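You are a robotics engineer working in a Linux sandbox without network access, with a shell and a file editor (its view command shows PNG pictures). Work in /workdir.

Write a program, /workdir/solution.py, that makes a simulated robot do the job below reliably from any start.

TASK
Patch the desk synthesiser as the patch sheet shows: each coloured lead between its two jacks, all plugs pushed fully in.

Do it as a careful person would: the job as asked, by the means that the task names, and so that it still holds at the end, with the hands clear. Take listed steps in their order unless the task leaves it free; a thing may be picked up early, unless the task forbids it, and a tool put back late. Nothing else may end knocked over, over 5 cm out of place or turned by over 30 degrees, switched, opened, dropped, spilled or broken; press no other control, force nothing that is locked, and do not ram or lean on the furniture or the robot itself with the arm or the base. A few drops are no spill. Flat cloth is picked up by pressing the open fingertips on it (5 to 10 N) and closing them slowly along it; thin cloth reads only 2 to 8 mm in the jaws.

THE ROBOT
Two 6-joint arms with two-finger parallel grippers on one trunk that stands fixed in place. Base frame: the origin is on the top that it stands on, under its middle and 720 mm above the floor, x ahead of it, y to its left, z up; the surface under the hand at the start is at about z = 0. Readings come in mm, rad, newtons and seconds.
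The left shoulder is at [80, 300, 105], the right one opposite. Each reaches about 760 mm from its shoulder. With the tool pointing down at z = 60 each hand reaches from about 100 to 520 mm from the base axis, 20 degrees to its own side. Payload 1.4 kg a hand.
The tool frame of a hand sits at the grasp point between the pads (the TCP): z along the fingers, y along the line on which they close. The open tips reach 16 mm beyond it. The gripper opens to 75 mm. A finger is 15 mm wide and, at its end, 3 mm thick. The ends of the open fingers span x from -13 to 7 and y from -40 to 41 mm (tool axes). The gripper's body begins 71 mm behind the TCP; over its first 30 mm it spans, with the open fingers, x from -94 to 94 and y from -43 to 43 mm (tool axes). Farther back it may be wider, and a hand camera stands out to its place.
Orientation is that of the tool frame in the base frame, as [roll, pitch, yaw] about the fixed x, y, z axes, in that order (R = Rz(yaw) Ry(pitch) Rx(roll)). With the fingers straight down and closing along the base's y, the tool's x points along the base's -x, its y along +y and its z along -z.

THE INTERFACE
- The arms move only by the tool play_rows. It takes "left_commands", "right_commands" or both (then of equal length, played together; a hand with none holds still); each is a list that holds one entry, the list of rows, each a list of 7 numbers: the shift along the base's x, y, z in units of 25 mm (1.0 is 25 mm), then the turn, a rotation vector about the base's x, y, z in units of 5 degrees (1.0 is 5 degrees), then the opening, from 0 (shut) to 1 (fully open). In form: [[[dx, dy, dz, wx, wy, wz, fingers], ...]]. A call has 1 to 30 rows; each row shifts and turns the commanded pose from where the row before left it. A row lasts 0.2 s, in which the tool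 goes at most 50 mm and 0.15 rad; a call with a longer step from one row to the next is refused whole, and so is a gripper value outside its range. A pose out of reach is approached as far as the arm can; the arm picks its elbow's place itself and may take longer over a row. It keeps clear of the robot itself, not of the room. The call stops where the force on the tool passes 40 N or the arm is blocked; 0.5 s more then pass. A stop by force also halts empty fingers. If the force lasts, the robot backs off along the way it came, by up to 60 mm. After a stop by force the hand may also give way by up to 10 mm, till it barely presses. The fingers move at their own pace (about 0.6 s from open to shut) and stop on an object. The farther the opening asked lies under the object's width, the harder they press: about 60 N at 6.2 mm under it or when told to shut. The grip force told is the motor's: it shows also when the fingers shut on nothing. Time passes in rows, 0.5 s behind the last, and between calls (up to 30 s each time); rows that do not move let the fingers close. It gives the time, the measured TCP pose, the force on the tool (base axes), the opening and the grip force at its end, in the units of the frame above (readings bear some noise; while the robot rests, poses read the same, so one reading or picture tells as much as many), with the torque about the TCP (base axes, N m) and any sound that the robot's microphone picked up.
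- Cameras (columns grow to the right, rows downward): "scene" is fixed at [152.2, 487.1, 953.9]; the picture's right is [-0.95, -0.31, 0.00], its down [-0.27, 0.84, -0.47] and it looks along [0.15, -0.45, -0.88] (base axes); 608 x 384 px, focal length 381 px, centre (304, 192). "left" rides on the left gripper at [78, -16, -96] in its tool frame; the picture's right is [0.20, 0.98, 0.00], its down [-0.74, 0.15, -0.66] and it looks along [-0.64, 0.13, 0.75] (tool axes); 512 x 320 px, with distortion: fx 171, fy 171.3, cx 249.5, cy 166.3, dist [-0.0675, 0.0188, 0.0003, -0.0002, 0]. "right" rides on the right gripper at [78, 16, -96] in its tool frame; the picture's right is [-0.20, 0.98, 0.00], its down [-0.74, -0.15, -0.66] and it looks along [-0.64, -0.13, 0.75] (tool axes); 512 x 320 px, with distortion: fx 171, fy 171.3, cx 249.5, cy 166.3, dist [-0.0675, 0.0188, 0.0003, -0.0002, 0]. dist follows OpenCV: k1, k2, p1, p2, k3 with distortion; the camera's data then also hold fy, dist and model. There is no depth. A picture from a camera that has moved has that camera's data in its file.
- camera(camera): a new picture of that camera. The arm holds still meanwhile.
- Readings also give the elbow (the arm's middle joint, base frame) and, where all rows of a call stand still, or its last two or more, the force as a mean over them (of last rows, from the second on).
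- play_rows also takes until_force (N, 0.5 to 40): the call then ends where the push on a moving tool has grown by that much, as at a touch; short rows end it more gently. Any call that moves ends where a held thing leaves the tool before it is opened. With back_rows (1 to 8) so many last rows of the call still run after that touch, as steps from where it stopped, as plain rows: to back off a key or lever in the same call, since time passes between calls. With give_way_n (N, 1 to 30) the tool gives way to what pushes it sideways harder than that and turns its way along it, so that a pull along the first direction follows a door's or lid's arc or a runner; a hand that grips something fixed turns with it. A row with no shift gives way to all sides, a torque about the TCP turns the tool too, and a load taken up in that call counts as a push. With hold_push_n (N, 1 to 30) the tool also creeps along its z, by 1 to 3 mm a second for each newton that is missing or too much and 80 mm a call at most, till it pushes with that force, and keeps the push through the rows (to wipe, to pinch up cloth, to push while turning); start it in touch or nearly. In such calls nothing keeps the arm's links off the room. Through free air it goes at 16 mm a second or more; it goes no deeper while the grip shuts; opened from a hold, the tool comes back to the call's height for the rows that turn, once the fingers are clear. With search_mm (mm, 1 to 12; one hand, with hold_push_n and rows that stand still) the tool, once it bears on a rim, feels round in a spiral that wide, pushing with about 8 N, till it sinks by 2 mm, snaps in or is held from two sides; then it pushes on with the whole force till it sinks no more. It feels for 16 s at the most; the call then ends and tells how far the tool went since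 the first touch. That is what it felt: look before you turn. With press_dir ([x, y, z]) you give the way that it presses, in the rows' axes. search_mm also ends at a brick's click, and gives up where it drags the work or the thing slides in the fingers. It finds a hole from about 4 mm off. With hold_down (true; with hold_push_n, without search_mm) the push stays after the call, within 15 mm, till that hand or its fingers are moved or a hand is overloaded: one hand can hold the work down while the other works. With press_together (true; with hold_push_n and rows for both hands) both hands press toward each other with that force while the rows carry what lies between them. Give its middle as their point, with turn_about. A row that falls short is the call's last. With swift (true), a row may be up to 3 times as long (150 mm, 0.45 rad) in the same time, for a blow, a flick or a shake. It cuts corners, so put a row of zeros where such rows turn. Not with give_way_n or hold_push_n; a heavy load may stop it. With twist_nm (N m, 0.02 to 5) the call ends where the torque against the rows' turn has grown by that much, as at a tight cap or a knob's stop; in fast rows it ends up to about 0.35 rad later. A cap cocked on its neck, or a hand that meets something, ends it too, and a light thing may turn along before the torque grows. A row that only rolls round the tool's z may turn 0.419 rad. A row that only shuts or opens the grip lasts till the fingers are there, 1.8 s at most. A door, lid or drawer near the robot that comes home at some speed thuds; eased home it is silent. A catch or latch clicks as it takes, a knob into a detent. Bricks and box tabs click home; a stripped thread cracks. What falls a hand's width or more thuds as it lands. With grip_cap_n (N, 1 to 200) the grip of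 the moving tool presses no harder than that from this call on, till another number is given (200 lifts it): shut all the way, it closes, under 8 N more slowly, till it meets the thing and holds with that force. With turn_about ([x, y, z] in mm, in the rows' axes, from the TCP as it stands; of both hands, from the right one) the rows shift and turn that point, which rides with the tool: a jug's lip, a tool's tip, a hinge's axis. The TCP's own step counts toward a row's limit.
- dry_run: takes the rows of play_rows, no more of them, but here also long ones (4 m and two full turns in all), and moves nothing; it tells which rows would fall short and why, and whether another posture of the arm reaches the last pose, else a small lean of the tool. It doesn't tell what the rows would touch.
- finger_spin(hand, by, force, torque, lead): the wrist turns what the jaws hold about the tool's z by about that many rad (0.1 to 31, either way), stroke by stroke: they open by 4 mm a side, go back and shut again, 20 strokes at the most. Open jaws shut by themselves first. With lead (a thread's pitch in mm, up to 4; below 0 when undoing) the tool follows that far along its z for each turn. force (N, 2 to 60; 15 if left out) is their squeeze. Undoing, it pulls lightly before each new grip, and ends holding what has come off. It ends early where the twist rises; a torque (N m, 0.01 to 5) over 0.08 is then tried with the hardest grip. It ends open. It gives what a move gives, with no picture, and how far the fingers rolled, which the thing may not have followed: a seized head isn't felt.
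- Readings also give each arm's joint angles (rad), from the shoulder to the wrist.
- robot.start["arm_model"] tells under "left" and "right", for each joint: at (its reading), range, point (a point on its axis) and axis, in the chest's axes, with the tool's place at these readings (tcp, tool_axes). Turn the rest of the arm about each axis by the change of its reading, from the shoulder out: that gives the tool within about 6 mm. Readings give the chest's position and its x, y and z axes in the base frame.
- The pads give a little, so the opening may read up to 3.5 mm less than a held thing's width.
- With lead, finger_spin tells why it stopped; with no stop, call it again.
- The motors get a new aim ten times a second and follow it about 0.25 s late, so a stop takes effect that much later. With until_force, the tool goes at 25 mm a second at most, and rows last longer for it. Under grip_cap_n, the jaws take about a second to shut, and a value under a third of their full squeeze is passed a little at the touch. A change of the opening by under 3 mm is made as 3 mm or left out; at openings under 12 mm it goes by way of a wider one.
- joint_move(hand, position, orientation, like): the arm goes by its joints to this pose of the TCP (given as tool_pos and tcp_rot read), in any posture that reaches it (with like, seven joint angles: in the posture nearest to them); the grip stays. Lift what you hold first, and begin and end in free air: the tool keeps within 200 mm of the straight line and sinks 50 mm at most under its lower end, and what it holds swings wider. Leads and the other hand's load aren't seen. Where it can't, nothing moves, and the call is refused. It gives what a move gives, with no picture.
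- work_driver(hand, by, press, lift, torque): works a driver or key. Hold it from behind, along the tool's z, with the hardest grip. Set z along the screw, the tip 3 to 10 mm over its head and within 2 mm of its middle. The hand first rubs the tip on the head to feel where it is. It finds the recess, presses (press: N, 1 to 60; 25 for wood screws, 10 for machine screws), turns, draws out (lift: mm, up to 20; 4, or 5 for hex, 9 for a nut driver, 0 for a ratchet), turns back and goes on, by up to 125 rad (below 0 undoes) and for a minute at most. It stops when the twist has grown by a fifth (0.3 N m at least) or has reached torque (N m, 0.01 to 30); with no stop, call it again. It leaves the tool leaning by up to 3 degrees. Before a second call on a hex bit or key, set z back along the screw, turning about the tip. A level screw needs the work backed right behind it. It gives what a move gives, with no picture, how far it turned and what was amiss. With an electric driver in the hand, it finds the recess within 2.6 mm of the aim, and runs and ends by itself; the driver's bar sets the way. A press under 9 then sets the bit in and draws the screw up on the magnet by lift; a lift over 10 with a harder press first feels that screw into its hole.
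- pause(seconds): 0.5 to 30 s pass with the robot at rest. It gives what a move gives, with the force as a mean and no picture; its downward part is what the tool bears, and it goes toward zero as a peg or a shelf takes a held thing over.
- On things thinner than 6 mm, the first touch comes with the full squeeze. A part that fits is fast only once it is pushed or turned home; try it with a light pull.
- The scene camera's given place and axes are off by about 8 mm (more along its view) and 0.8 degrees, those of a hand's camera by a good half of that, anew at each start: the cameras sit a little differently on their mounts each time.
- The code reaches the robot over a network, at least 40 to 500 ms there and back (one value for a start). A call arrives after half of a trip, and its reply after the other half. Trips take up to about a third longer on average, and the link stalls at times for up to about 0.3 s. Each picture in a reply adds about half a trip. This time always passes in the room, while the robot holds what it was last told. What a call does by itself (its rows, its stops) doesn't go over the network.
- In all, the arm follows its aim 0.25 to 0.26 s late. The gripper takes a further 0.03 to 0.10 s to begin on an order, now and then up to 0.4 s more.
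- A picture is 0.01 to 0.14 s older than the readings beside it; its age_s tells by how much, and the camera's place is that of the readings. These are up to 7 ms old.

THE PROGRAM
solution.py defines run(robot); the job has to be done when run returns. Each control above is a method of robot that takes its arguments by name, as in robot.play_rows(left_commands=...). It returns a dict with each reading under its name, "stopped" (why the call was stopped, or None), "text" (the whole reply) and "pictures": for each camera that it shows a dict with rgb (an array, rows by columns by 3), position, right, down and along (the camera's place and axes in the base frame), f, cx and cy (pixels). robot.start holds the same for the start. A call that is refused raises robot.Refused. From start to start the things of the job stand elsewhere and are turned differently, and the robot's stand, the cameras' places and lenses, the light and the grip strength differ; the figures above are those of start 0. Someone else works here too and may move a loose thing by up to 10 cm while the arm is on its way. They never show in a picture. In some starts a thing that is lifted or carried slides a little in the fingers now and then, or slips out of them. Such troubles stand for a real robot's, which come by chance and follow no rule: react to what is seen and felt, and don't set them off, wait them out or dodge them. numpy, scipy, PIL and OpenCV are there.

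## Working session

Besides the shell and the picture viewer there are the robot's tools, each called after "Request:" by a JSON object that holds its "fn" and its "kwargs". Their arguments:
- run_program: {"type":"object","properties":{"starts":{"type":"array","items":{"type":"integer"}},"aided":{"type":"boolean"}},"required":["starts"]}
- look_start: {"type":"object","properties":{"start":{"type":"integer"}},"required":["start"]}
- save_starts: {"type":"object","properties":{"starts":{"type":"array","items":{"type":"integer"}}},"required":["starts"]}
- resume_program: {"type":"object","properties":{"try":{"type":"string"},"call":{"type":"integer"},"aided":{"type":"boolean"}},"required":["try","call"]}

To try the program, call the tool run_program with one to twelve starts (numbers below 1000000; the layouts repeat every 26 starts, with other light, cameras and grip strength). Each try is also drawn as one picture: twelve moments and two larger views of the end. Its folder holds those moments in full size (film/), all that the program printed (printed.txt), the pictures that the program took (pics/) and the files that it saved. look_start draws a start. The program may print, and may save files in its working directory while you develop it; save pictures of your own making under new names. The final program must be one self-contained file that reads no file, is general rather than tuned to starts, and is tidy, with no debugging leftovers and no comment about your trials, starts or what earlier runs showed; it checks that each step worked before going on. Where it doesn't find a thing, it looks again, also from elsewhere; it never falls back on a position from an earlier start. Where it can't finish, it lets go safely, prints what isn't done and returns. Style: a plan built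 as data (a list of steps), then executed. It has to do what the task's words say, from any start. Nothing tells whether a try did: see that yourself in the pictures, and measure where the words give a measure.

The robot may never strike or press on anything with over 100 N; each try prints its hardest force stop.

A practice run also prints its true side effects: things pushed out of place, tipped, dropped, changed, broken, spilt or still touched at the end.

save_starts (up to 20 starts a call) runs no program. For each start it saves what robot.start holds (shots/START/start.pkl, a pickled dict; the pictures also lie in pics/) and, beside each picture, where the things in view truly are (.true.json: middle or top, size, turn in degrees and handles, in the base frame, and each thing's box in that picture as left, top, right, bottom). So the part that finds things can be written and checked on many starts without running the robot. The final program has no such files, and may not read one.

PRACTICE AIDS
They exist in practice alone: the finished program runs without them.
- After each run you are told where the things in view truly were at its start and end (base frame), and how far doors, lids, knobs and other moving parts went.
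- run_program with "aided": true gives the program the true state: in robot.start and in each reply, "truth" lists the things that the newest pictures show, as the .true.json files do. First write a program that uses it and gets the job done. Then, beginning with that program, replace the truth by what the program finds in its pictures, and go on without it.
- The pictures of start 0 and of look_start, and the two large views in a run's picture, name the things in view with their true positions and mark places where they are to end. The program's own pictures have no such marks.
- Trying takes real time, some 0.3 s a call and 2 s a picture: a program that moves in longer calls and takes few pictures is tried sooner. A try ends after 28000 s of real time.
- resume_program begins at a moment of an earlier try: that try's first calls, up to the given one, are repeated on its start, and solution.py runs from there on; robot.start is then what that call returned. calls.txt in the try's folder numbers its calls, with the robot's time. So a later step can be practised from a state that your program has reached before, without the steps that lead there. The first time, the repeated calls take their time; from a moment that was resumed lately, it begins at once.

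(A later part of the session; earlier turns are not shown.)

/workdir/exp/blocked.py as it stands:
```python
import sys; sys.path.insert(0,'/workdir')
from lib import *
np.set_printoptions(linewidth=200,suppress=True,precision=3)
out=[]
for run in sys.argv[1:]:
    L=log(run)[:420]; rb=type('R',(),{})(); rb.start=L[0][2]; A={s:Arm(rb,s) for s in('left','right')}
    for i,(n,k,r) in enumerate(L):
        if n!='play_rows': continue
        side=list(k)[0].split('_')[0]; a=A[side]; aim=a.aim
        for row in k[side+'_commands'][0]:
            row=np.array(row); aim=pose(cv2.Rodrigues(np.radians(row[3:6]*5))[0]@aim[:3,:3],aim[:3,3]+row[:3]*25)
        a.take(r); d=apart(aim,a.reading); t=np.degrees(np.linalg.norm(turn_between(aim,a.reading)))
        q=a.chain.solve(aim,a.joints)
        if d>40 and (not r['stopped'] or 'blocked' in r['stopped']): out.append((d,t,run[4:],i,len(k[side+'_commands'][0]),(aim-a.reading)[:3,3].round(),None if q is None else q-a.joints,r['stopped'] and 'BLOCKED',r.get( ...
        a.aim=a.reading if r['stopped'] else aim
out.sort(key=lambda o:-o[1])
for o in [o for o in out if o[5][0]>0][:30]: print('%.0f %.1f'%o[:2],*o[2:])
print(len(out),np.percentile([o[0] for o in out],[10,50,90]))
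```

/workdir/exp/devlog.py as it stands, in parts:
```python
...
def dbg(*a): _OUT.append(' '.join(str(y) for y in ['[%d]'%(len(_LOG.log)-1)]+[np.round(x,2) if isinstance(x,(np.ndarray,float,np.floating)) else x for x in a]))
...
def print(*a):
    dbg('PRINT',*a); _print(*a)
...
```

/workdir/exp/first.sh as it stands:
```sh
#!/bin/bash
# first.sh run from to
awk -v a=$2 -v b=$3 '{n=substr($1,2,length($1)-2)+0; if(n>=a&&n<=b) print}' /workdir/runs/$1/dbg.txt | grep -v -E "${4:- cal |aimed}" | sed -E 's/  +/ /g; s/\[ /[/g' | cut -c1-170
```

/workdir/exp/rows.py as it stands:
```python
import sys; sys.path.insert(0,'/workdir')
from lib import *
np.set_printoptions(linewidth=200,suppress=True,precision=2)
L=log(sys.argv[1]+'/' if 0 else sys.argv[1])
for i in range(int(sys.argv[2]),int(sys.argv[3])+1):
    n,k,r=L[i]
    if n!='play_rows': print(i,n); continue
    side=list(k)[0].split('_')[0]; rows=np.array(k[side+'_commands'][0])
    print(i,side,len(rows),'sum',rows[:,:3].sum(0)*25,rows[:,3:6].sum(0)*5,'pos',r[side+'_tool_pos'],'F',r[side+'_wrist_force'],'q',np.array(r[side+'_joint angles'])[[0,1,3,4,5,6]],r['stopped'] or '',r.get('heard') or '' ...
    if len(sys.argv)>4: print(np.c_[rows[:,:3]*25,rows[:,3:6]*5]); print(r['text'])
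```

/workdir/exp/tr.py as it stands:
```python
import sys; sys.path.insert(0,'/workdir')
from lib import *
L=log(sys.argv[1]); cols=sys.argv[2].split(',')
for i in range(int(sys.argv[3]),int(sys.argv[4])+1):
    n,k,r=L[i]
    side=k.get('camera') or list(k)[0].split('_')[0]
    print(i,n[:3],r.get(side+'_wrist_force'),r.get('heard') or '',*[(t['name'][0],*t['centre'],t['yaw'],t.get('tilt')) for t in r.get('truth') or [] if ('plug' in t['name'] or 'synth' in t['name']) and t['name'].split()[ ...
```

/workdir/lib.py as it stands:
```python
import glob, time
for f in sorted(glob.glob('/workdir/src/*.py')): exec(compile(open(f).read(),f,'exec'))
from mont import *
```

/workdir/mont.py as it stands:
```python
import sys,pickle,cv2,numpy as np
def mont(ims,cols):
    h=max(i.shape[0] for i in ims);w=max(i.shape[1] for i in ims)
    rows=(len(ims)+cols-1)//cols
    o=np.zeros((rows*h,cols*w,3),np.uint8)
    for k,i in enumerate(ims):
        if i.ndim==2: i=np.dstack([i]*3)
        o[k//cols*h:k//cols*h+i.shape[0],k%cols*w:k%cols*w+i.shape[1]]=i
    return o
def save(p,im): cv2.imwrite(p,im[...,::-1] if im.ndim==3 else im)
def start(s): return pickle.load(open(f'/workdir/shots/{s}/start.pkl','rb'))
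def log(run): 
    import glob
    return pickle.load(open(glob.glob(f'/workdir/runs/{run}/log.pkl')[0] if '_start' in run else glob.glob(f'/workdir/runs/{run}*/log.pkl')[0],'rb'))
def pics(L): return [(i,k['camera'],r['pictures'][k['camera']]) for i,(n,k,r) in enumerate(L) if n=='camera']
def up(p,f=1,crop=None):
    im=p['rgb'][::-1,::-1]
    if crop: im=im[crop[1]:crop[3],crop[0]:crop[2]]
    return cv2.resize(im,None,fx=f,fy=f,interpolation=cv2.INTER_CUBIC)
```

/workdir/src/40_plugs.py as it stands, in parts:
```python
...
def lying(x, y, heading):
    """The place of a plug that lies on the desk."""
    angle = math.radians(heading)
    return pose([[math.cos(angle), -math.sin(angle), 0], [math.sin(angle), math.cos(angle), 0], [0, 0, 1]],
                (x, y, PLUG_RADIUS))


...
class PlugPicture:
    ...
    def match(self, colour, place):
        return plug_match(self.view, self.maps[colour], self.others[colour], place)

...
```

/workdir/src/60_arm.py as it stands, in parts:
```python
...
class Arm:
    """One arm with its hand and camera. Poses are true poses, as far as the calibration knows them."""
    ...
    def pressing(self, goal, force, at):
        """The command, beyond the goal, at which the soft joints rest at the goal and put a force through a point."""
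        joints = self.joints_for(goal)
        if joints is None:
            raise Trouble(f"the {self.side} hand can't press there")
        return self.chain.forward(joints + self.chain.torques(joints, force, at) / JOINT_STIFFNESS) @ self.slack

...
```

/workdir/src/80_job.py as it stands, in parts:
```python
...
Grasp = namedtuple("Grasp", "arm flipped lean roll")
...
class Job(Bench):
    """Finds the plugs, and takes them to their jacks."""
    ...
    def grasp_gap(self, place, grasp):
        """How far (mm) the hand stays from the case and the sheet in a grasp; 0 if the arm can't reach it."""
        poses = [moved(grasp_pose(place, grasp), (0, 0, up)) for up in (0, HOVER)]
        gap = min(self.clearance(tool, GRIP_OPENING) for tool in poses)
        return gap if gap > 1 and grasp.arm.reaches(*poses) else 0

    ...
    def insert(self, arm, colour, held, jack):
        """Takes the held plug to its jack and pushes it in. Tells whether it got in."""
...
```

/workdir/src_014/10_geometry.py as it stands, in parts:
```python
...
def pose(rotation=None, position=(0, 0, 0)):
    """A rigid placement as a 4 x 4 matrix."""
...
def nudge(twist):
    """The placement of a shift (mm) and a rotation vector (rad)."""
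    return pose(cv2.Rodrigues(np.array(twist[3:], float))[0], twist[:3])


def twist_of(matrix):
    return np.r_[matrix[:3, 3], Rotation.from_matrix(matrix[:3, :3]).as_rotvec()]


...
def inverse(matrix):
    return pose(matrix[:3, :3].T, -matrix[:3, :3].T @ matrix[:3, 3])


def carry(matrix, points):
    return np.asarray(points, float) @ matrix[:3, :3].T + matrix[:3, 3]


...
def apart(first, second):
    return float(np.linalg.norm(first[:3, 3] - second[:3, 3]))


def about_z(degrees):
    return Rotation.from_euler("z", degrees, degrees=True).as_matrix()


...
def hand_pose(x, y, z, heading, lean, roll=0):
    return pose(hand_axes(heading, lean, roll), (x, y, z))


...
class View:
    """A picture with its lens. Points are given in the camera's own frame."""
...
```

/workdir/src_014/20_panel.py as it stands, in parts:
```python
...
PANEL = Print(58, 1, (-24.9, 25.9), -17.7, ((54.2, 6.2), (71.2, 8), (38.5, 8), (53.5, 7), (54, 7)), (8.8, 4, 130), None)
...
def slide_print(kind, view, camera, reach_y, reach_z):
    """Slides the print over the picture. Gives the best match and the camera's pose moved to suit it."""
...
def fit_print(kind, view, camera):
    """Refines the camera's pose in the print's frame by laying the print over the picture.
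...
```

```bash
cd /workdir; bash exp/first.sh 017_start1 85 104; python3 exp/rows.py 017_start1 96 102; python3 exp/rows.py 017_start1 100 100 v | cut -c1-900
```

```text
[85] seating 1 [0.71 -0.36] 0.96
[85] STEP orange lead into AMPLIFIER LEVEL
[85] take orange [499.85 -461.36] 2.33 right (False, 28.0, 0) 11
[87] right sees o0.97/0.00(496,-502,-2) o0.96/0.02(500,-462,5)
[89] touch 7 0.99 [0.4 -0.1 6.6]
[90] down 0.95 0.0 [0.19 0.47 1. ] [-0.02 0. 0.09] 0.99
[96] hold [-0.06 -0.37] 0.89 10.6
[99] PRINT orange lead into AMPLIFIER LEVEL: the right arm was stopped: stopped in row 22 (right hand): the arm was blocked; the commanded pose is now the measured one
[99] STEP orange lead into AMPLIFIER LEVEL
[103] right sees o0.95/0.00(439,-478,-29)
[103] take orange [439.34 -478.91] -29.59 right (False, 28.0, 0) 11
96 camera
97 right 3 sum [6.75 0.57 0.48] [-0.45 -0.31 -0.58] pos [344.1, -273.4, 38.7] F [-1.1, -0.5, -1.1] q [ 0.11 -0.14  2.33  0.49  1.62  0.09]  
98 right 3 sum [2.52 0.37 2.43] [ 0.17 -0.76 -0.15] pos [348.1, -273.0, 41.4] F [-0.3, -0.7, -0.8] q [ 0.11 -0.14  2.32  0.48  1.62  0.09]  
99 right 22 sum [118.73   2.51  77.64] [  1.54 -27.02  -1.38] pos [368.2, -273.8, 39.3] F [2.3, 0.9, -2.4] q [ 0.1  -0.07  2.27  0.45  1.62  0.09] stopped in row 22 (right hand): the arm was blocked; the commanded pose is now the measured one snap
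100 right 2 sum [0. 0. 0.] [0. 0. 0.] pos [369.3, -274.8, 39.8] F [-1.2, -0.1, 1.0] q [ 0.1  -0.07  2.27  0.45  1.63  0.09]  
101 right 4 sum [ 1.52 -1.13 66.46] [-0.3  -0.37 -0.05] pos [373.3, -276.5, 106.8] F [0.9, 0.0, 0.3] q [ 0.09 -0.13  2.06  0.71  1.63  0.08]  
102 right 9 sum [  36.81 -181.26   35.85] [  7.11  18.38 -39.28] pos [411.1, -455.6, 144.6] F [-0.8, 0.7, -2.7] q [-0.42  0.46  1.16  1.35  1.62  0.26]  
100 right 2 sum [0. 0. 0.] [0. 0. 0.] pos [369.3, -274.8, 39.8] F [-1.2, -0.1, 1.0] q [ 0.1  -0.07  2.27  0.45  1.63  0.09]  
[[0. 0. 0. 0. 0. 0.]
 [0. 0. 0. 0. 0. 0.]]
clock: 204.4
left_tool_pos: [325.7, 321.2, 205.0]
left_tcp_rot: [3.124, 0.628, 3.103]
left_wrist_force: [-0.5, -1.2, -0.6]
left_mean force: [-0.18, -0.09, -0.17]
left_moment: [0.0, 0.03, -0.01]
left_opening: 74.6
left_grip_force: 0.1
left_joint angles: [-0.103, -0.386, 0.0, 1.89, 1.011, 1.506, -0.113]
left_elbow: [-19.0, 291.9, 350.0]
right_tool_pos: [369.3, -274.8, 39.8]
right_tcp_rot: [-3.129, 0.494, -3.138]
right_wrist_force: [-1.2, -0.1, 1.0]
right_mean force: [-0.39, 0.25, 0.6]
right_moment: [0.03, -0.07, 0.03]
right_opening: 27.5
right_grip_force: 0.2
right_joint angles: [0.101, -0.066, 0.0, 2.269, 0.449, 1.63, 0.086]
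right_elbow: [63.0, -300.0, 368.0]
right joints allow a turn about the tool's z of: [2.094, -2.269]
chest position: [-0.1, -0.2, 104.9]
chest axes: [[1.0, 0.0, 0.0], [0.0, 1.0, 0.0], [0.0, 0.0, 1.0]]
stops so far: 1
```

```bash
cd /workdir; python3 exp/blocked.py 017_start1 017_start10 017_start21 017_start9 017_start18 017_start23 017_start12 2>&1 | cut -c1-200 | head -40
```

```text
145 34.0 start12 361 8 [112.  20.  90.] [-0.048 -0.02  -0.085 -0.392  0.209  0.085] BLOCKED None
140 31.5 start1 279 6 [113.   7.  82.] [-0.048 -0.023 -0.076 -0.394  0.206  0.009] BLOCKED None
137 30.2 start10 150 24 [126. -29.  45.] [ 0.02   0.064 -0.029 -0.551 -0.1    0.026] BLOCKED None
136 29.0 start21 158 7 [98. 22. 93.] [-0.011 -0.03  -0.085 -0.377  0.087  0.018] BLOCKED snap
125 28.6 start12 65 20 [108. -17.  61.] [-0.052 -0.006 -0.058 -0.39   0.182 -0.007] None None
136 28.0 start10 127 23 [ 99. -12.  92.] [ 0.009 -0.036 -0.089 -0.361 -0.043 -0.005] BLOCKED None
130 28.0 start10 67 23 [101. -27.  77.] [-0.014 -0.007 -0.066 -0.411  0.054  0.001] BLOCKED snap
132 27.5 start10 204 22 [100. -28.  83.] [ 0.003 -0.009 -0.082 -0.389  0.007  0.006] BLOCKED snap
131 27.2 start1 99 22 [101.   4.  82.] [-0.003 -0.019 -0.08  -0.374  0.03   0.004] BLOCKED snap
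124 26.5 start9 152 22 [99. 10. 75.] [-0.011 -0.001 -0.066 -0.392  0.051 -0.   ] BLOCKED snap
112 26.1 start12 75 20 [ 97. -16.  55.] [-0.04  -0.001 -0.051 -0.354  0.185 -0.002] None None
117 26.0 start23 186 20 [101. -21.  55.] [-0.072 -0.007 -0.043 -0.337  0.199 -0.006] None None
124 25.7 start10 297 23 [ 96. -16.  77.] [ 0.002 -0.013 -0.077 -0.358 -0.009  0.   ] BLOCKED snap
117 25.7 start21 177 22 [106.   9.  47.] [-0.025  0.052 -0.03  -0.455  0.114 -0.022] None None
110 25.7 start12 71 20 [ 96. -15.  53.] [-0.046 -0.006 -0.045 -0.353  0.173 -0.006] None None
116 25.7 start12 360 6 [94. 17. 67.] [-0.04  -0.008 -0.076 -0.308  0.186  0.009] None None
115 25.4 start21 275 23 [103.  21.  46.] [-0.004  0.045 -0.019 -0.469  0.003  0.004] None None
118 25.3 start21 155 22 [92. 17. 72.] [-0.017 -0.01  -0.07  -0.347  0.098  0.002] None None
111 25.2 start18 102 20 [90. 16. 64.] [-0.028  0.014 -0.056 -0.362  0.15   0.006] None None
113 25.2 start12 269 22 [ 92. -14.  64.] [-0.012 -0.023 -0.053 -0.356  0.082 -0.001] None snap
114 25.2 start12 318 21 [98. 16. 56.] [-0.043  0.01  -0.06  -0.353  0.151 -0.002] None None
120 25.1 start1 248 23 [94.  2. 75.] [-0.022 -0.016 -0.08  -0.332  0.076  0.   ] None snap
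114 25.0 start1 272 21 [96.  7. 61.] [-0.05  -0.001 -0.067 -0.325  0.156  0.002] None None
116 25.0 start1 276 22 [95.  7. 67.] [-0.047 -0.013 -0.077 -0.305  0.153  0.001] None None
107 24.9 start12 292 22 [ 92. -16.  53.] [-0.03  -0.008 -0.041 -0.359  0.138 -0.004] None snap
113 24.8 start23 190 20 [ 98. -21.  53.] [-0.076  0.004 -0.052 -0.323  0.182 -0.007] None None
111 24.7 start18 150 22 [ 89. -25.  62.] [-0.033 -0.004 -0.056 -0.347  0.125 -0.001] None snap
112 24.6 start23 55 21 [90.  7. 66.] [-0.016 -0.011 -0.061 -0.341  0.105  0.002] None snap
114 24.5 start1 61 21 [90. 14. 68.] [-0.017 -0.012 -0.068 -0.33   0.106  0.004] None snap
108 24.4 start12 146 20 [96. 13. 48.] [-0.06   0.008 -0.058 -0.295  0.216  0.003] None None
124 [ 54.492 100.628 123.811]
```

```bash
cd /workdir; cat > exp/keys.py <<'E'
import sys; sys.path.insert(0,'/workdir')
from lib import *
from collections import Counter
C=Counter(); ex={}
for run in sys.argv[1:]:
    L=log(run)
    print(run,len(L),L[-1][2].get('clock'))
    for i,(n,k,r) in enumerate(L[:500]):
        for key in r: 
            C[key]+=1; ex.setdefault(key,(run,i,str(r[key])[:260]))
for k,v in C.most_common():
    if v<1500: print(k,v,ex[k])
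E
python3 exp/keys.py 017_start7 017_start24 017_start18 017_start23 017_start5 017_start6
```

```text
017_start7 112 253.7
017_start24 300 674.4
017_start18 271 560.9
017_start23 282 515.0
017_start5 400 833.6
017_start6 385 692.9
clock 1236 ('017_start7', 0, '0.0')
left_tool_pos 1236 ('017_start7', 0, '[397.5, 296.9, 109.8]')
left_tcp_rot 1236 ('017_start7', 0, '[-3.138, -0.021, -3.14]')
left_wrist_force 1236 ('017_start7', 0, '[-0.5, -0.5, -0.1]')
left_moment 1236 ('017_start7', 0, '[-0.03, 0.03, -0.01]')
left_opening 1236 ('017_start7', 0, '75.0')
left_grip_force 1236 ('017_start7', 0, '0.0')
left_joint angles 1236 ('017_start7', 0, '[0.007, 0.449, 0.0, 1.337, 1.377, 1.567, 0.007]')
left_elbow 1236 ('017_start7', 0, '[195.0, 299.0, 343.0]')
right_tool_pos 1236 ('017_start7', 0, '[397.2, -296.2, 118.0]')
right_tcp_rot 1236 ('017_start7', 0, '[3.137, -0.037, -3.141]')
right_wrist_force 1236 ('017_start7', 0, '[0.8, 0.8, -0.5]')
right_moment 1236 ('017_start7', 0, '[-0.01, -0.03, -0.02]')
right_opening 1236 ('017_start7', 0, '75.0')
right_grip_force 1236 ('017_start7', 0, '0.0')
right_joint angles 1236 ('017_start7', 0, '[0.007, 0.464, 0.0, 1.285, 1.429, 1.566, 0.007]')
right_elbow 1236 ('017_start7', 0, '[198.1, -298.9, 341.0]')
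chest position 1236 ('017_start7', 0, '[-0.0, -0.0, 105.0]')
chest axes 1236 ('017_start7', 0, '[[1.0, 0.0, 0.0], [0.0, 1.0, 0.0], [0.0, 0.0, 1.0]]')
left_mean force 1217 ('017_start7', 1, '[-1.83, 0.32, -1.16]')
right_mean force 1217 ('017_start7', 1, '[-0.07, -0.09, 0.17]')
right joints allow a turn about the tool's z of 672 ('017_start7', 3, '[2.269, -2.094]')
left joints allow a turn about the tool's z of 558 ('017_start7', 1, '[2.094, -2.094]')
taken 514 ('017_start7', 5, '')
notes 505 ('017_start7', 5, "[('tips', {'opening': 75.0})]")
heard 50 ('017_start7', 64, 'snap')
right hand out of reach, approached as far as the arm can 8 ('017_start7', 87, 'row 9 (row 9: the arm would meet the other arm; short by 5.0 mm and 0.017 rad)')
arm_model 6 ('017_start7', 0, "{'left': {'at': [0.00681, 0.4489, 0.0, 1.33745, 1.37689, 1.56713, 0.00785], 'range': [[-2.58309, 3.01942], [-1.53589, 2.05949], [0.0, 0.0], [0.03491, 3.05433], [-1.53589, 1.53589], [0.03491, 3.10669], [-2.05949, 2.05949]], 'point': [[60.0, 300.0, -40.9], [80.0")
stopped in row 15 (right hand) 1 ('017_start5', 258, 'the held thing left the tool; the commanded pose is now the measured one')
stopped in row 6 (right hand) 1 ('017_start5', 307, 'the held thing left the tool; the commanded pose is now the measured one')
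```

```bash
cd /workdir; grep -h " take " runs/017*/dbg.txt | grep None | cut -c1-120 | sort -u -k4,5 | head -40; cat exp/holds2.py | head -50
```

```text
[386] take green [ 163.28 -184.7 ] -172.01 right (True, 28.0, 0) None
[1293] take orange [ 165.73 -225.53] -179.63 left (True, 28.0, 12) None
[1128] take orange [ 240.74 -222.37] 170.94 right (True, 14, 0) None
[930] take orange [ 242.72 -222.4 ] 170.81 right (True, 28.0, 12) None
[864] take orange [ 243.14 -223.3 ] 171.0 right (True, 28.0, 0) None
[963] take orange [ 243.36 -222.54] 171.47 right (True, 28.0, -12) None
[727] take green [ 284.2  -132.47] -168.39 right (True, 28.0, 0) None
[696] take green [ 286.01 -132.1 ] -168.02 right (True, 28.0, 12) None
[60] take yellow [ 349.34 -300.08] -26.33 right (False, 2, 12) None
[1185] take orange [ 357.48 -247.36] 174.69 right (True, 28.0, 0) None
[1203] take orange [ 358.   -247.62] 174.81 right (True, 28.0, -12) None
[1077] take orange [ 358.07 -246.96] 175.37 right (True, 28.0, 12) None
[1005] take orange [ 358.19 -247.  ] 174.77 right (True, 28.0, -12) None
[1275] take orange [ 358.21 -248.  ] 174.64 right (True, 28.0, 12) None
[1311] take orange [ 358.25 -248.03] 174.63 right (True, 28.0, -12) None
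[1014] take orange [ 358.31 -247.1 ] 174.36 right (True, 28.0, 12) None
[1158] take orange [ 358.46 -247.8 ] 174.87 right (True, 28.0, 12) None
[1140] take orange [ 358.47 -247.19] 174.36 right (True, 28.0, 0) None
[933] take orange [ 358.55 -247.11] 174.17 right (True, 28.0, -12) None
[1239] take orange [ 358.59 -247.22] 174.04 right (True, 28.0, 12) None
[942] take orange [ 358.6  -246.56] 174.47 right (True, 28.0, 12) None
[951] take orange [ 358.62 -246.81] 174.5 right (True, 28.0, 0) None
[1293] take orange [ 358.65 -247.17] 175.1 right (True, 28.0, 0) None
[1266] take orange [ 358.68 -247.36] 174.77 right (True, 28.0, -12) None
[1248] take orange [ 358.73 -247.29] 175.18 right (True, 28.0, 0) None
[906] take orange [ 358.77 -247.1 ] 174.34 right (True, 28.0, -12) None
[996] take orange [ 358.78 -246.8 ] 174.86 right (True, 28.0, 0) None
[1149] take orange [ 358.79 -247.63] 174.4 right (True, 28.0, -12) None
[1122] take orange [ 358.91 -247.33] 174.21 right (True, 28.0, 12) None
[978] take orange [ 358.94 -246.91] 174.97 right (True, 28.0, 12) None
[1113] take orange [ 358.95 -247.26] 174.05 right (True, 28.0, -12) None
[1032] take orange [ 358.98 -247.48] 174.6 right (True, 28.0, 0) None
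[1095] take orange [ 358.99 -247.27] 174.49 right (True, 28.0, 0) None
[1086] take orange [ 359.02 -247.33] 175.04 right (True, 28.0, -12) None
[924] take orange [ 359.13 -246.96] 174.42 right (True, 28.0, 0) None
[969] take orange [ 359.17 -246.8 ] 174.4 right (True, 28.0, -12) None
[888] take orange [ 359.3  -246.54] 174.28 right (True, 28.0, 0) None
[915] take orange [ 359.92 -246.92] 174.36 right (True, 28.0, 12) None
[267] take yellow [ 442.55 -173.41] -26.59 right (False, 14, 12) None
[1926] take red [175.82 240.78] -144.37 left (True, 28.0, -12) None
import sys,glob; sys.path.insert(0,'/workdir')
from lib import *
np.set_printoptions(linewidth=200,suppress=True,precision=1)
def synth_at(L):
    out=[];last=None
    for n,k,r in L:
        s=[t for t in r.get('truth') or [] if t['name']=='desk synthesiser']
        if s: last=(*s[0]['centre'][:2],s[0]['yaw'])
        out.append(last)
    first=next((o for o in out if o),None)
    return [o or first for o in out]
def panels(L):
    S=synth_at(L); P={}
    for key in set(S):
        if key is None: continue
        T=pose(about_z((key[2]+180)%180-90),(*key[:2],0))@pose(None,(-66,0,0))
        pts={tuple(t['centre']) for (n,k,r),s in zip(L,S) if s==key and n=='camera' and 'panel' in dict(r.get('notes',[])) and 'hold' not in dict(r['notes']) for t in r.get('truth') or [] if t['name'].endswith('plug') and abs(t['centre'][2]-30)<.6}
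        if len(pts)<2: continue
        q=carry(inverse(T),np.array(list(pts))); j=np.round(5.5-q[:,1]/32); res=q-np.array([jack_point(i)-(11.5,0,0) for i in j])
        good=(abs(res[:,0])<2.8)&(abs(res[:,1])<2.5)
        if good.sum()<2: continue
        q,res=q[good],res[good]
        A=np.r_[np.c_[np.ones(len(q)),q[:,1]],[[1,0]],[[0,60]]]; b,a=np.linalg.lstsq(A,np.r_[res[:,0],0,0],rcond=None)[0]
        P[key]=T@nudge([b,res[:,1].mean(),0,0,0,-a])
    return [P.get(s) for s in S]
def samples(run,lim=450):
    L=log(run)[:lim]; P=panels(L); last={}
    for i,(n,k,r) in enumerate(L):
        notes=dict(r.get('notes',[]))
        for kk in ('plugs','down'):
            if kk in notes: last[kk]=i
        if 'hold' in notes and P[i] is not None and 'panel' in notes:
            h=notes['hold']; cam=notes['panel']['fit'][0]
            est=cam@inverse(h['mount'])@h['held']
            t=min((t for t in r['truth'] if t['name']==h['colour']+' plug'),key=lambda t:np.linalg.norm(carry(inverse(P[i]),t['centre'])-est[:3,3]))
            yield dict(run=run,i=i,side=k['camera'],colour=h['colour'],held=h['held'],mount=h['mount'],cam=cam,est=est,fit=cam@inverse(h['mount'])@h['fit'],true=carry(inverse(P[i]),t['centre']),tilt=t['tilt'],yaw=(t['yaw']-heading_of(P[i][:3,0]))%180-90,pic=r['pictures'][k['camera']],down=L[last['down']],hover=L[last['plugs']],tool=h['tool'])
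if __name__=='__main__':
  D=[]
  for d in sorted(g for a in sys.argv[1:] for g in glob.glob(f'/workdir/runs/{a}*')): D+=list(samples(d.split('/')[-1]))
  pickle.dump(D,open('/workdir/tmp/holds.pkl','wb'))
  for c in HUES:
    for side in('left','right'):
      S=[s for s in D if s['colour']==c and s['side']==side]
      if not S: continue
      for k in('est','fit'):
        e=np.array([s['true']-s[k][:3,3] for s in S]); print(c,side,k,len(S),'med',np.median(e,0),'mad',1.48*np.median(abs(e-np.median(e,0)),0))
  for s in D:
    e=s['true']-s['fit'][:3,3]
    if abs(e[0])>2.5 or np.hypot(*e[1:])>1.9 or abs(s['tilt']-90)>3.5: print(s['run'][4:],s['i'],s['side'][0],s['colour'],'est',s['true']-s['est'][:3,3],'fit',e,'tilt',s['tilt'],'yaw %.0f'%s['yaw'],'axis',np.degrees(s['est'][1:3,0]))
```

```bash
cd /workdir; python3 - <<'E'
from lib import *
ims=[]
for s in (0,8):
    S=start(s)
    ims+=[up(S['pictures']['left']),up(S['pictures']['right']),S['pictures']['scene']['rgb']]
save('tmp/a.png',mont(ims,3))
E
```

```text
(no output)
```

View /workdir/tmp/a.png

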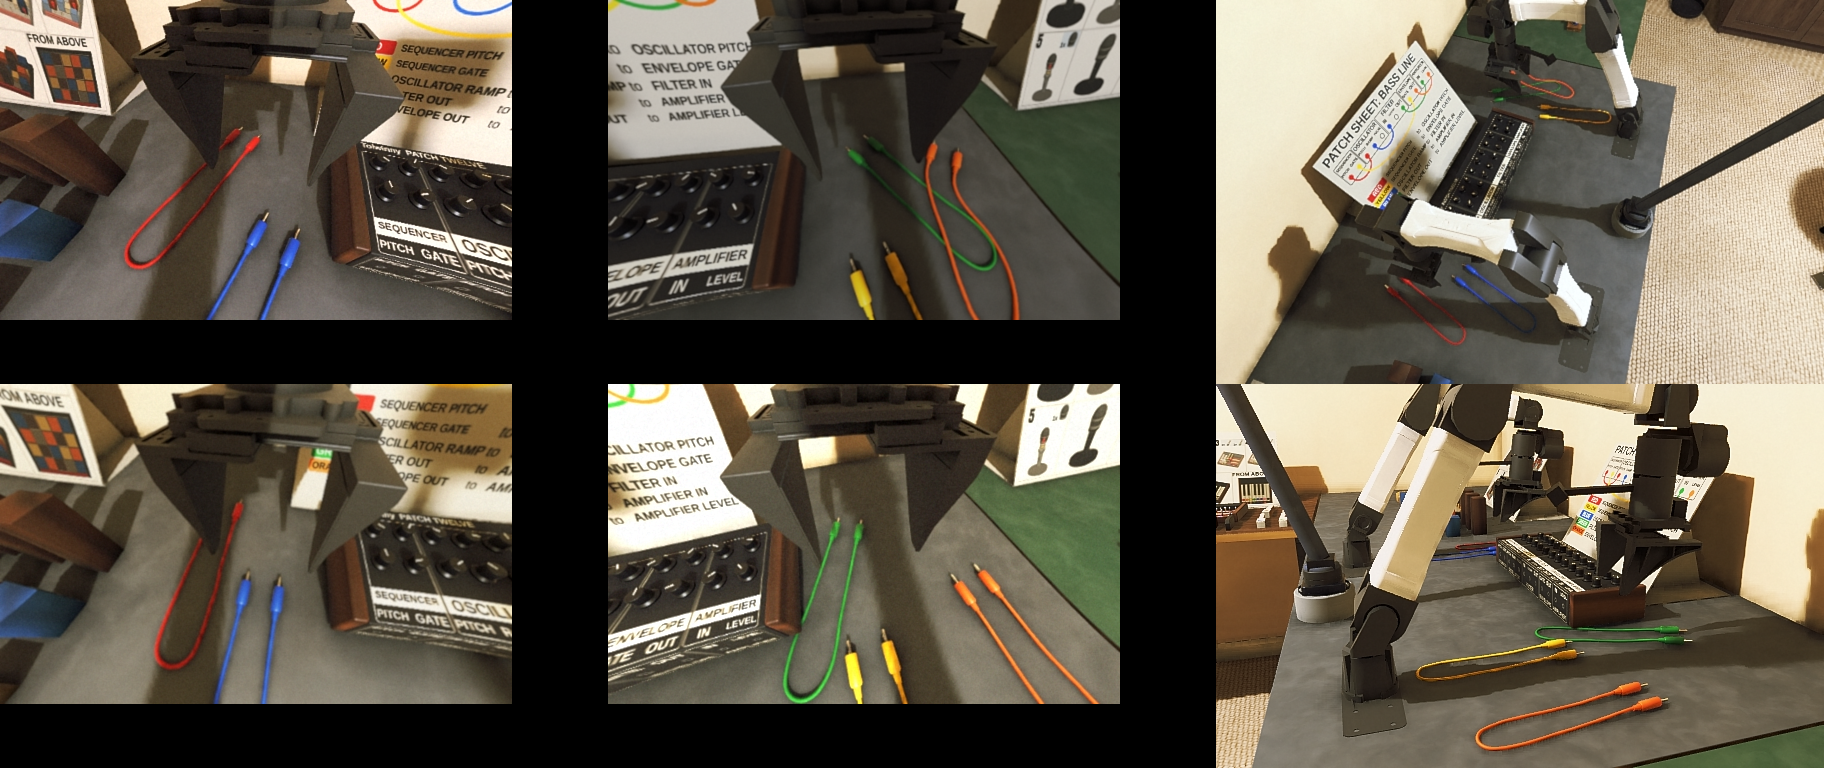

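```bash
cd /workdir; cat > exp/track.py <<'E'
import sys,re,glob; sys.path.insert(0,'/workdir'); sys.path.insert(0,'/workdir/exp')
from lib import *
np.set_printoptions(linewidth=200,suppress=True,precision=2)
ims=[]
for d in sorted(glob.glob('/workdir/runs/017*')):
    idx=[int(re.match(r'\[(\d+)\]',l)[1]) for l in open(d+'/dbg.txt') if "panel doesn't show" in l][:3]
    if not idx: continue
    L=log(d.split('/')[-1])
    for i in idx:
        n,k,r=L[i]; side=k['camera']; view=View(r['pictures'][side])
        j=next(j for j in range(i,0,-1) if L[j][0]=='camera' and L[j][1]['camera']==side and 'panel' in dict(L[j][2].get('notes',[])))
        nt=dict(L[j][2]['notes'])['panel']; v0=View(L[j][2]['pictures'][side])
        cam=nt['fit'][0]@inverse(v0.told)@view.told
        best=max((slide_print(PANEL,view,nudge([dx,0,0,0,0,np.radians(yaw)])@cam,14,14) for dx in(-5,0,5) for yaw in(-2,0,2)),key=lambda f:f[0])
        f=fit_print(PANEL,view,best[1]); g=fit_print(PANEL,view,cam)
        print(d[-12:],i,j,'prev %.2f'%nt['fit'][1],'slide %.2f'%best[0],'sup %.2f %.2f'%(f.support,g.support),twist_of(f.camera@inverse(cam))*[1,1,1,57,57,57],twist_of(g.camera@inverse(cam))*[1,1,1,57,57,57],cam[:3,3])
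        ims.append(up(r['pictures'][side]))
save('/workdir/tmp/a.png',mont(ims[:9],3))
E
python3 exp/track.py
cat > exp/lead.py <<'E'
import sys; sys.path.insert(0,'/workdir')
from lib import *
np.set_printoptions(linewidth=200,suppress=True,precision=0)
rb=type('R',(),{})(); rb.start=start(0); a=Arm(rb,'right')
for x,y in((340,-280),(380,-280),(380,-200),(380,0),(330,-100),(420,-200),(330,100)):
  for lean in (28,20,34):
    g=hand_pose(x,y,40,0,lean); m=np.array([x+20,y,30.]); out=[]
    for f in ((16,0,0),(16,0,-2),(16,0,-4),(22,0,0),(22,0,-4),(22,0,-7)):
        out.append(apart(a.pressing(g,np.array(f),m),g))
    print(x,y,lean,np.array(out))
E
python3 exp/lead.py
```

```text
/017_start12 319 315 prev 0.34 slide 0.34 sup 0.33 0.33 [-8.49 -0.71 -3.67 -0.56  0.53  0.24] [-8.52 -0.69 -3.66 -0.55  0.59  0.27] [-141.53 -161.59   95.47]
/017_start24 285 283 prev 0.50 slide 0.29 sup 0.32 0.32 [-0.52  5.03  0.12  0.09  0.06  0.31] [-0.52  5.03  0.12  0.09  0.06  0.31] [-168.93  139.26   93.73]
s/017_start9 228 226 prev 0.46 slide 0.38 sup 0.32 0.32 [ 1.49  2.26 -0.04  0.05  0.19  0.19] [ 1.49  2.26 -0.04  0.05  0.19  0.2 ] [-162.15 -163.16   84.04]
s/017_start9 243 241 prev 0.45 slide 0.37 sup 0.32 0.32 [ 1.9   2.18  0.11  0.05 -0.1   0.18] [ 1.9   2.18  0.11  0.05 -0.1   0.18] [-160.27 -162.51   83.56]
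s/017_start9 260 258 prev 0.46 slide 0.37 sup 0.32 0.32 [1.55 2.02 0.14 0.02 0.09 0.15] [1.55 2.02 0.14 0.02 0.09 0.15] [-159.21 -162.26   81.85]
340 -280 28 [126. 117. 107. 174. 154. 140.]
340 -280 20 [128. 121. 113. 176. 161. 150.]
340 -280 34 [124. 112. 101. 170. 147. 131.]
380 -280 28 [127. 117. 107. 175. 155. 140.]
380 -280 20 [128. 121. 113. 177. 161. 149.]
380 -280 34 [125. 113. 102. 172. 149. 131.]
380 -200 28 [121. 112. 102. 167. 147. 133.]
380 -200 20 [123. 116. 108. 170. 154. 143.]
380 -200 34 [118. 107.  96. 162. 140. 123.]
380 0 28 [101.  93.  85. 139. 122. 111.]
380 0 20 [106.  99.  93. 145. 132. 123.]
380 0 34 [ 96.  87.  78. 132. 113. 101.]
330 -100 28 [103.  95.  87. 141. 125. 112.]
330 -100 20 [108. 102.  95. 149. 135. 126.]
330 -100 34 [ 97.  88.  79. 133. 115. 101.]
420 -200 28 [123. 113. 102. 169. 148. 133.]
420 -200 20 [124. 116. 108. 171. 154. 142.]
420 -200 34 [120. 108.  97. 165. 141. 124.]
330 100 28 [ 97.  91.  85. 133. 120. 112.]
330 100 20 [102.  96.  92. 139. 129. 123.]
330 100 34 [ 93.  85.  79. 127. 113. 104.]
```

View /workdir/tmp/a.png

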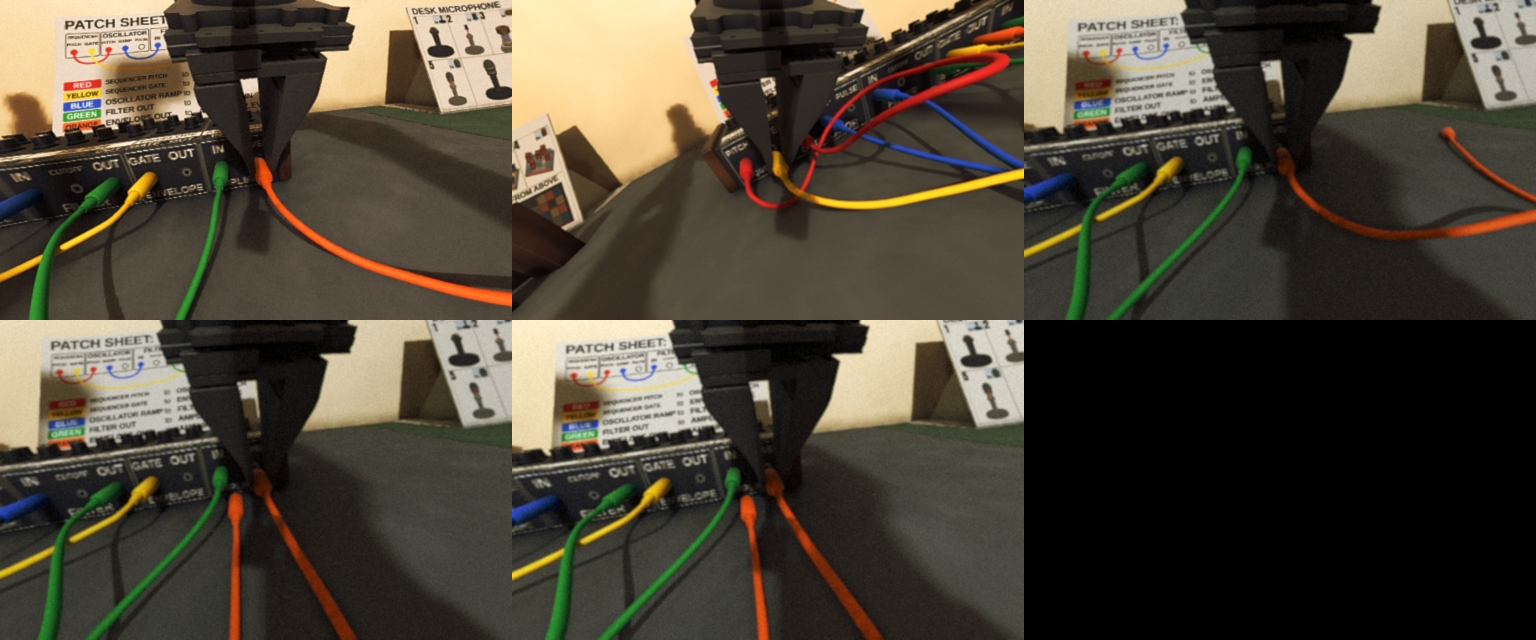

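```bash
cd /workdir; bash exp/first.sh 017_start10 110 135; python3 exp/tr.py 017_start10 red,desk 123 131 | cut -c1-200; bash exp/first.sh 017_start1 255 290;  python3 exp/tr.py 017_start1 green,desk 268 284 | cut -c1-220
```

```text
[110] take red [525.57 501.5 ] 21.39 left (False, 28.0, 0) 0
[113] left sees r0.96/0.01(521,503,21) r0.95/0.02(535,466,21)
[115] touch 7 -1.56 [0.4 -1.2 3.8]
[116] down 0.9 0.04 [2.12 1.35 -1.56] [0.19 -0.19 0.42] -1.56
[123] hold [0.67 -0.02] 0.84 10.6
[127] PRINT red lead into SEQUENCER PITCH: the left arm was stopped: stopped in row 23 (left hand): the arm was blocked; the commanded pose is now the measured one
[127] STEP red lead into SEQUENCER PITCH
[131] left sees
[133] left sees
[135] left sees r0.96/0.05(393,390,37) r0.93/0.01(359,273,-11)
[135] take red [393.53 390.15] 37.72 left (False, 28.0, -12) 0
123 cam None  ('r', 341.0, 292.0, 21.0, -99.0, 90) ('r', 400.0, 391.0, 6.0, -51.0, 90) ('d', 409.0, 102.0, 36.0, -100.0, 0)
124 pla [0.3, 0.0, -0.9]  ('r', 341.0, 293.0, 29.0, -99.0, 91) ('r', 400.0, 391.0, 6.0, -51.0, 90) ('d', 409.0, 102.0, 36.0, -100.0, 0)
125 pla [-0.1, 0.0, -0.7]  ('r', 341.0, 293.0, 30.0, -99.0, 91) ('r', 400.0, 391.0, 6.0, -51.0, 90) ('d', 409.0, 102.0, 36.0, -100.0, 0)
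126 pla [0.7, -0.3, -0.4]  ('r', 342.0, 292.0, 32.0, -99.0, 91) ('r', 400.0, 391.0, 6.0, -51.0, 90) ('d', 409.0, 102.0, 36.0, -100.0, 0)
127 pla [0.1, 0.0, -0.7]  ('r', 357.0, 290.0, 30.0, -99.0, 91) ('r', 399.0, 391.0, 6.0, -52.0, 90) ('d', 409.0, 102.0, 36.0, -100.0, 0)
128 pla [-0.4, 1.0, 0.5]  ('r', 357.0, 290.0, 29.0, -100.0, 92) ('r', 399.0, 391.0, 6.0, -52.0, 90) ('d', 409.0, 102.0, 36.0, -100.0, 0)
129 pla [0.0, 0.3, -0.6]  ('r', 357.0, 290.0, 29.0, -100.0, 92) ('r', 399.0, 391.0, 6.0, -52.0, 90) ('d', 409.0, 102.0, 36.0, -100.0, 0)
130 pla [2.1, -0.3, 2.6]  ('r', 357.0, 290.0, 29.0, -100.0, 92) ('r', 399.0, 391.0, 6.0, -52.0, 90)
131 cam None  ('r', 399.0, 391.0, 6.0, -52.0, 90)
[255] right sees g0.95/0.00(422,-344,-4) g0.82/0.00(359,-215,179)
[255] take green [422.14 -344.95] -4.87 right (False, 28.0, 12) 7
[257] right sees g0.94/0.00(422,-343,-3)
[259] touch 7 0.04 [-0.9 -0.5 7.2]
[260] down 0.85 0.0 [5.51 0.26 0.06] [-0.01 -0.21 -0.02] 0.04
[263] touch 7 0.25 [0.5 -0.3 3. ]
[264] down 0.83 0.0 [2.12 0.87 0.24] [-0.04 -0.59 -0.18] 0.25
[270] hold [3.33 0.48] 0.82 10.6
[272] press [15 16] [8.03 0.02 3.38] [-21.8 -1.2 2.9] 
[273] panel moved [-1.46 3.32 1.85 0. -0.02 -0.05] 0.7
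[273] stuck [2.53 2.38 1.83]
[274] press [-7 0] [-10.11 0.46 -1.88] [1.1 0.8 0.7] 
[276] press [15 16] [11.83 -1.63 0.11] [-18.9 0.6 0.9] 
[277] stuck [6.68 0.6 -1.75]
[278] press [13.83 15. ] [11.56 -1.48 0.01] [-16.7 -0.4 0. ] 
[279] PRINT green lead into FILTER OUT: the right arm was stopped: stopped in row 6 (right hand): the arm was blocked; the commanded pose is now the measured one
[279] STEP green lead into FILTER OUT
[283] right sees g0.93/0.02(375,-133,0)
[285] right sees g0.70/0.00(359,-130,4)
[287] right sees g0.91/0.04(376,-113,-174)
[290] left sees g0.92/0.02(373,-161,-3)
268 cam None  ('g', 359.0, -147.0, 94.0, 89.0, 91) ('g', 363.0, -236.0, 30.0, 87.0, 90) ('d', 449.0, -96.0, 36.0, -93.0, 0)
269 pla [-0.5, -0.8, -1.1]  ('g', 350.0, -142.0, 32.0, 86.0, 95) ('g', 363.0, -236.0, 30.0, 87.0, 90) ('d', 449.0, -96.0, 36.0, -93.0, 0)
270 cam None  ('g', 350.0, -142.0, 32.0, 86.0, 95) ('g', 363.0, -236.0, 30.0, 87.0, 90) ('d', 449.0, -96.0, 36.0, -93.0, 0)
271 pla [-0.3, 0.7, 1.6]  ('g', 348.0, -138.0, 31.0, 86.0, 95) ('g', 363.0, -236.0, 30.0, 87.0, 90) ('d', 449.0, -96.0, 36.0, -93.0, 0)
272 pla [-21.8, -1.2, 2.9]  ('g', 354.0, -138.0, 34.0, 88.0, 94) ('g', 363.0, -236.0, 30.0, 87.0, 90) ('d', 449.0, -96.0, 36.0, -93.0, 0)
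273 cam None  ('g', 354.0, -138.0, 34.0, 88.0, 94) ('g', 363.0, -236.0, 30.0, 87.0, 90) ('d', 449.0, -96.0, 36.0, -93.0, 0)
274 pla [1.1, 0.8, 0.7]  ('g', 344.0, -139.0, 28.0, 87.0, 94) ('g', 363.0, -236.0, 30.0, 87.0, 90) ('d', 449.0, -96.0, 36.0, -93.0, 0)
275 pla [-1.6, 0.2, -0.7]  ('g', 349.0, -139.0, 31.0, 86.0, 96) ('g', 363.0, -236.0, 30.0, 87.0, 90) ('d', 449.0, -96.0, 36.0, -93.0, 0)
276 pla [-18.9, 0.6, 0.9]  ('g', 361.0, -140.0, 28.0, 87.0, 94) ('g', 363.0, -236.0, 30.0, 87.0, 90) ('d', 449.0, -96.0, 36.0, -93.0, 0)
277 cam None  ('g', 361.0, -140.0, 28.0, 87.0, 94) ('g', 363.0, -236.0, 30.0, 87.0, 90) ('d', 449.0, -96.0, 36.0, -93.0, 0)
278 pla [-16.7, -0.4, 0.0]  ('g', 361.0, -140.0, 28.0, 87.0, 94) ('g', 363.0, -236.0, 30.0, 87.0, 90) ('d', 449.0, -96.0, 36.0, -93.0, 0)
279 pla [-0.3, 0.0, -1.9]  ('g', 360.0, -140.0, 29.0, 87.0, 93) ('g', 363.0, -236.0, 30.0, 87.0, 90) ('d', 449.0, -96.0, 36.0, -93.0, 0)
280 pla [1.0, -0.8, 0.6]  ('g', 360.0, -140.0, 29.0, 88.0, 93) ('g', 363.0, -236.0, 30.0, 87.0, 90) ('d', 449.0, -96.0, 36.0, -93.0, 0)
281 pla [-0.7, -0.1, 0.3]  ('g', 360.0, -140.0, 29.0, 88.0, 93) ('g', 363.0, -236.0, 30.0, 87.0, 90) ('d', 449.0, -96.0, 36.0, -93.0, 0)
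282 pla [0.0, -0.2, -0.3]  ('g', 360.0, -140.0, 29.0, 88.0, 93) ('g', 363.0, -236.0, 30.0, 87.0, 90)
283 cam None  ('g', 360.0, -140.0, 29.0, 88.0, 93) ('g', 363.0, -236.0, 30.0, 87.0, 90)
284 pla [0.0, -0.1, 0.8]  ('g', 360.0, -140.0, 29.0, 88.0, 93) ('g', 363.0, -236.0, 30.0, 87.0, 90)
```

```bash
cd /workdir; cat > exp/leans.py <<'E'
import sys,re,glob; sys.path.insert(0,'/workdir'); sys.path.insert(0,'/workdir/exp')
from lib import *
from layouts import things
for d in sorted(glob.glob('/workdir/runs/017*')):
    run=d.split('/')[-1]; s=int(run.split('start')[1]); L=None; seen=set()
    for l in open(d+'/dbg.txt'):
        m=re.match(r'\[(\d+)\] take (\w+) \[\s*(\S+)\s+(\S+)\s*\] (\S+) (\w+) (.*) None',l)
        if m and int(m[1])<340:
            if L is None:
                L=log(run); rb=type('R',(),{})(); rb.start=L[0][2]; job=Job(rb)
                sy=next(t for n,k,r in L for t in r.get('truth') or [] if t['name']=='desk synthesiser')
                job.panel=pose(about_z((sy['yaw']+180)%180-90),(*sy['centre'][:2],0))@pose(None,(-66,0,0))
            p=lying(float(m[3]),float(m[4]),float(m[5])); q=carry(inverse(job.panel),p[:3,3])
            out=[]
            for a in job.arms:
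                for lean in (36,28,21,14):
                    g=[(round(job.grasp_gap(p,Grasp(a,False,lean,roll))),roll) for roll in(0,12,-12,24,-24)]
                    if max(g)[0]: out.append((a.side[0],lean,*max(g)))
            print(s,m[1],m[2],m[3],m[4],m[5],q[:2].round(),m[6],m[7],out)
E
python3 exp/leans.py
```

```text
10 267 yellow 442.55 -173.41 -26.59 [ 147. -265.] right (False, 14, 12) [('r', 36, 4, 24), ('r', 28, 13, 24), ('r', 21, 25, 24), ('r', 14, 32, 24)]
21 60 yellow 349.34 -300.08 -26.33 [  21. -242.] right (False, 2, 12) [('r', 36, 4, 24), ('r', 28, 5, 24), ('r', 21, 7, 24), ('r', 14, 10, 24)]
24 163 red 567.47 310.98 42.01 [228. 246.] left (False, 14, -12) [('l', 14, 9, -24)]
24 179 red 444.31 391.14 59.53 [109. 332.] left (False, 14, 0) [('l', 28, 6, -24), ('l', 21, 22, -24), ('l', 14, 40, -24)]
5 106 blue 398.91 238.9 31.85 [ 28. 246.] left (False, 2, -12) [('l', 36, 1, -24), ('l', 28, 2, -24), ('l', 21, 5, -24), ('l', 14, 9, -24)]
6 203 blue 380.2 331.27 32.36 [ 61. 239.] left (False, 2, -12) [('l', 21, 4, -24), ('l', 14, 8, -24)]
6 219 blue 240.98 293.79 71.45 [-81. 216.] left (False, 14, 0) [('l', 21, 26, 12), ('l', 14, 62, -24)]
9 102 blue 391.92 157.8 17.85 [ 77. 252.] left (False, 14, -12) [('l', 28, 8, -24), ('l', 21, 16, -24), ('l', 14, 20, -24)]
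```

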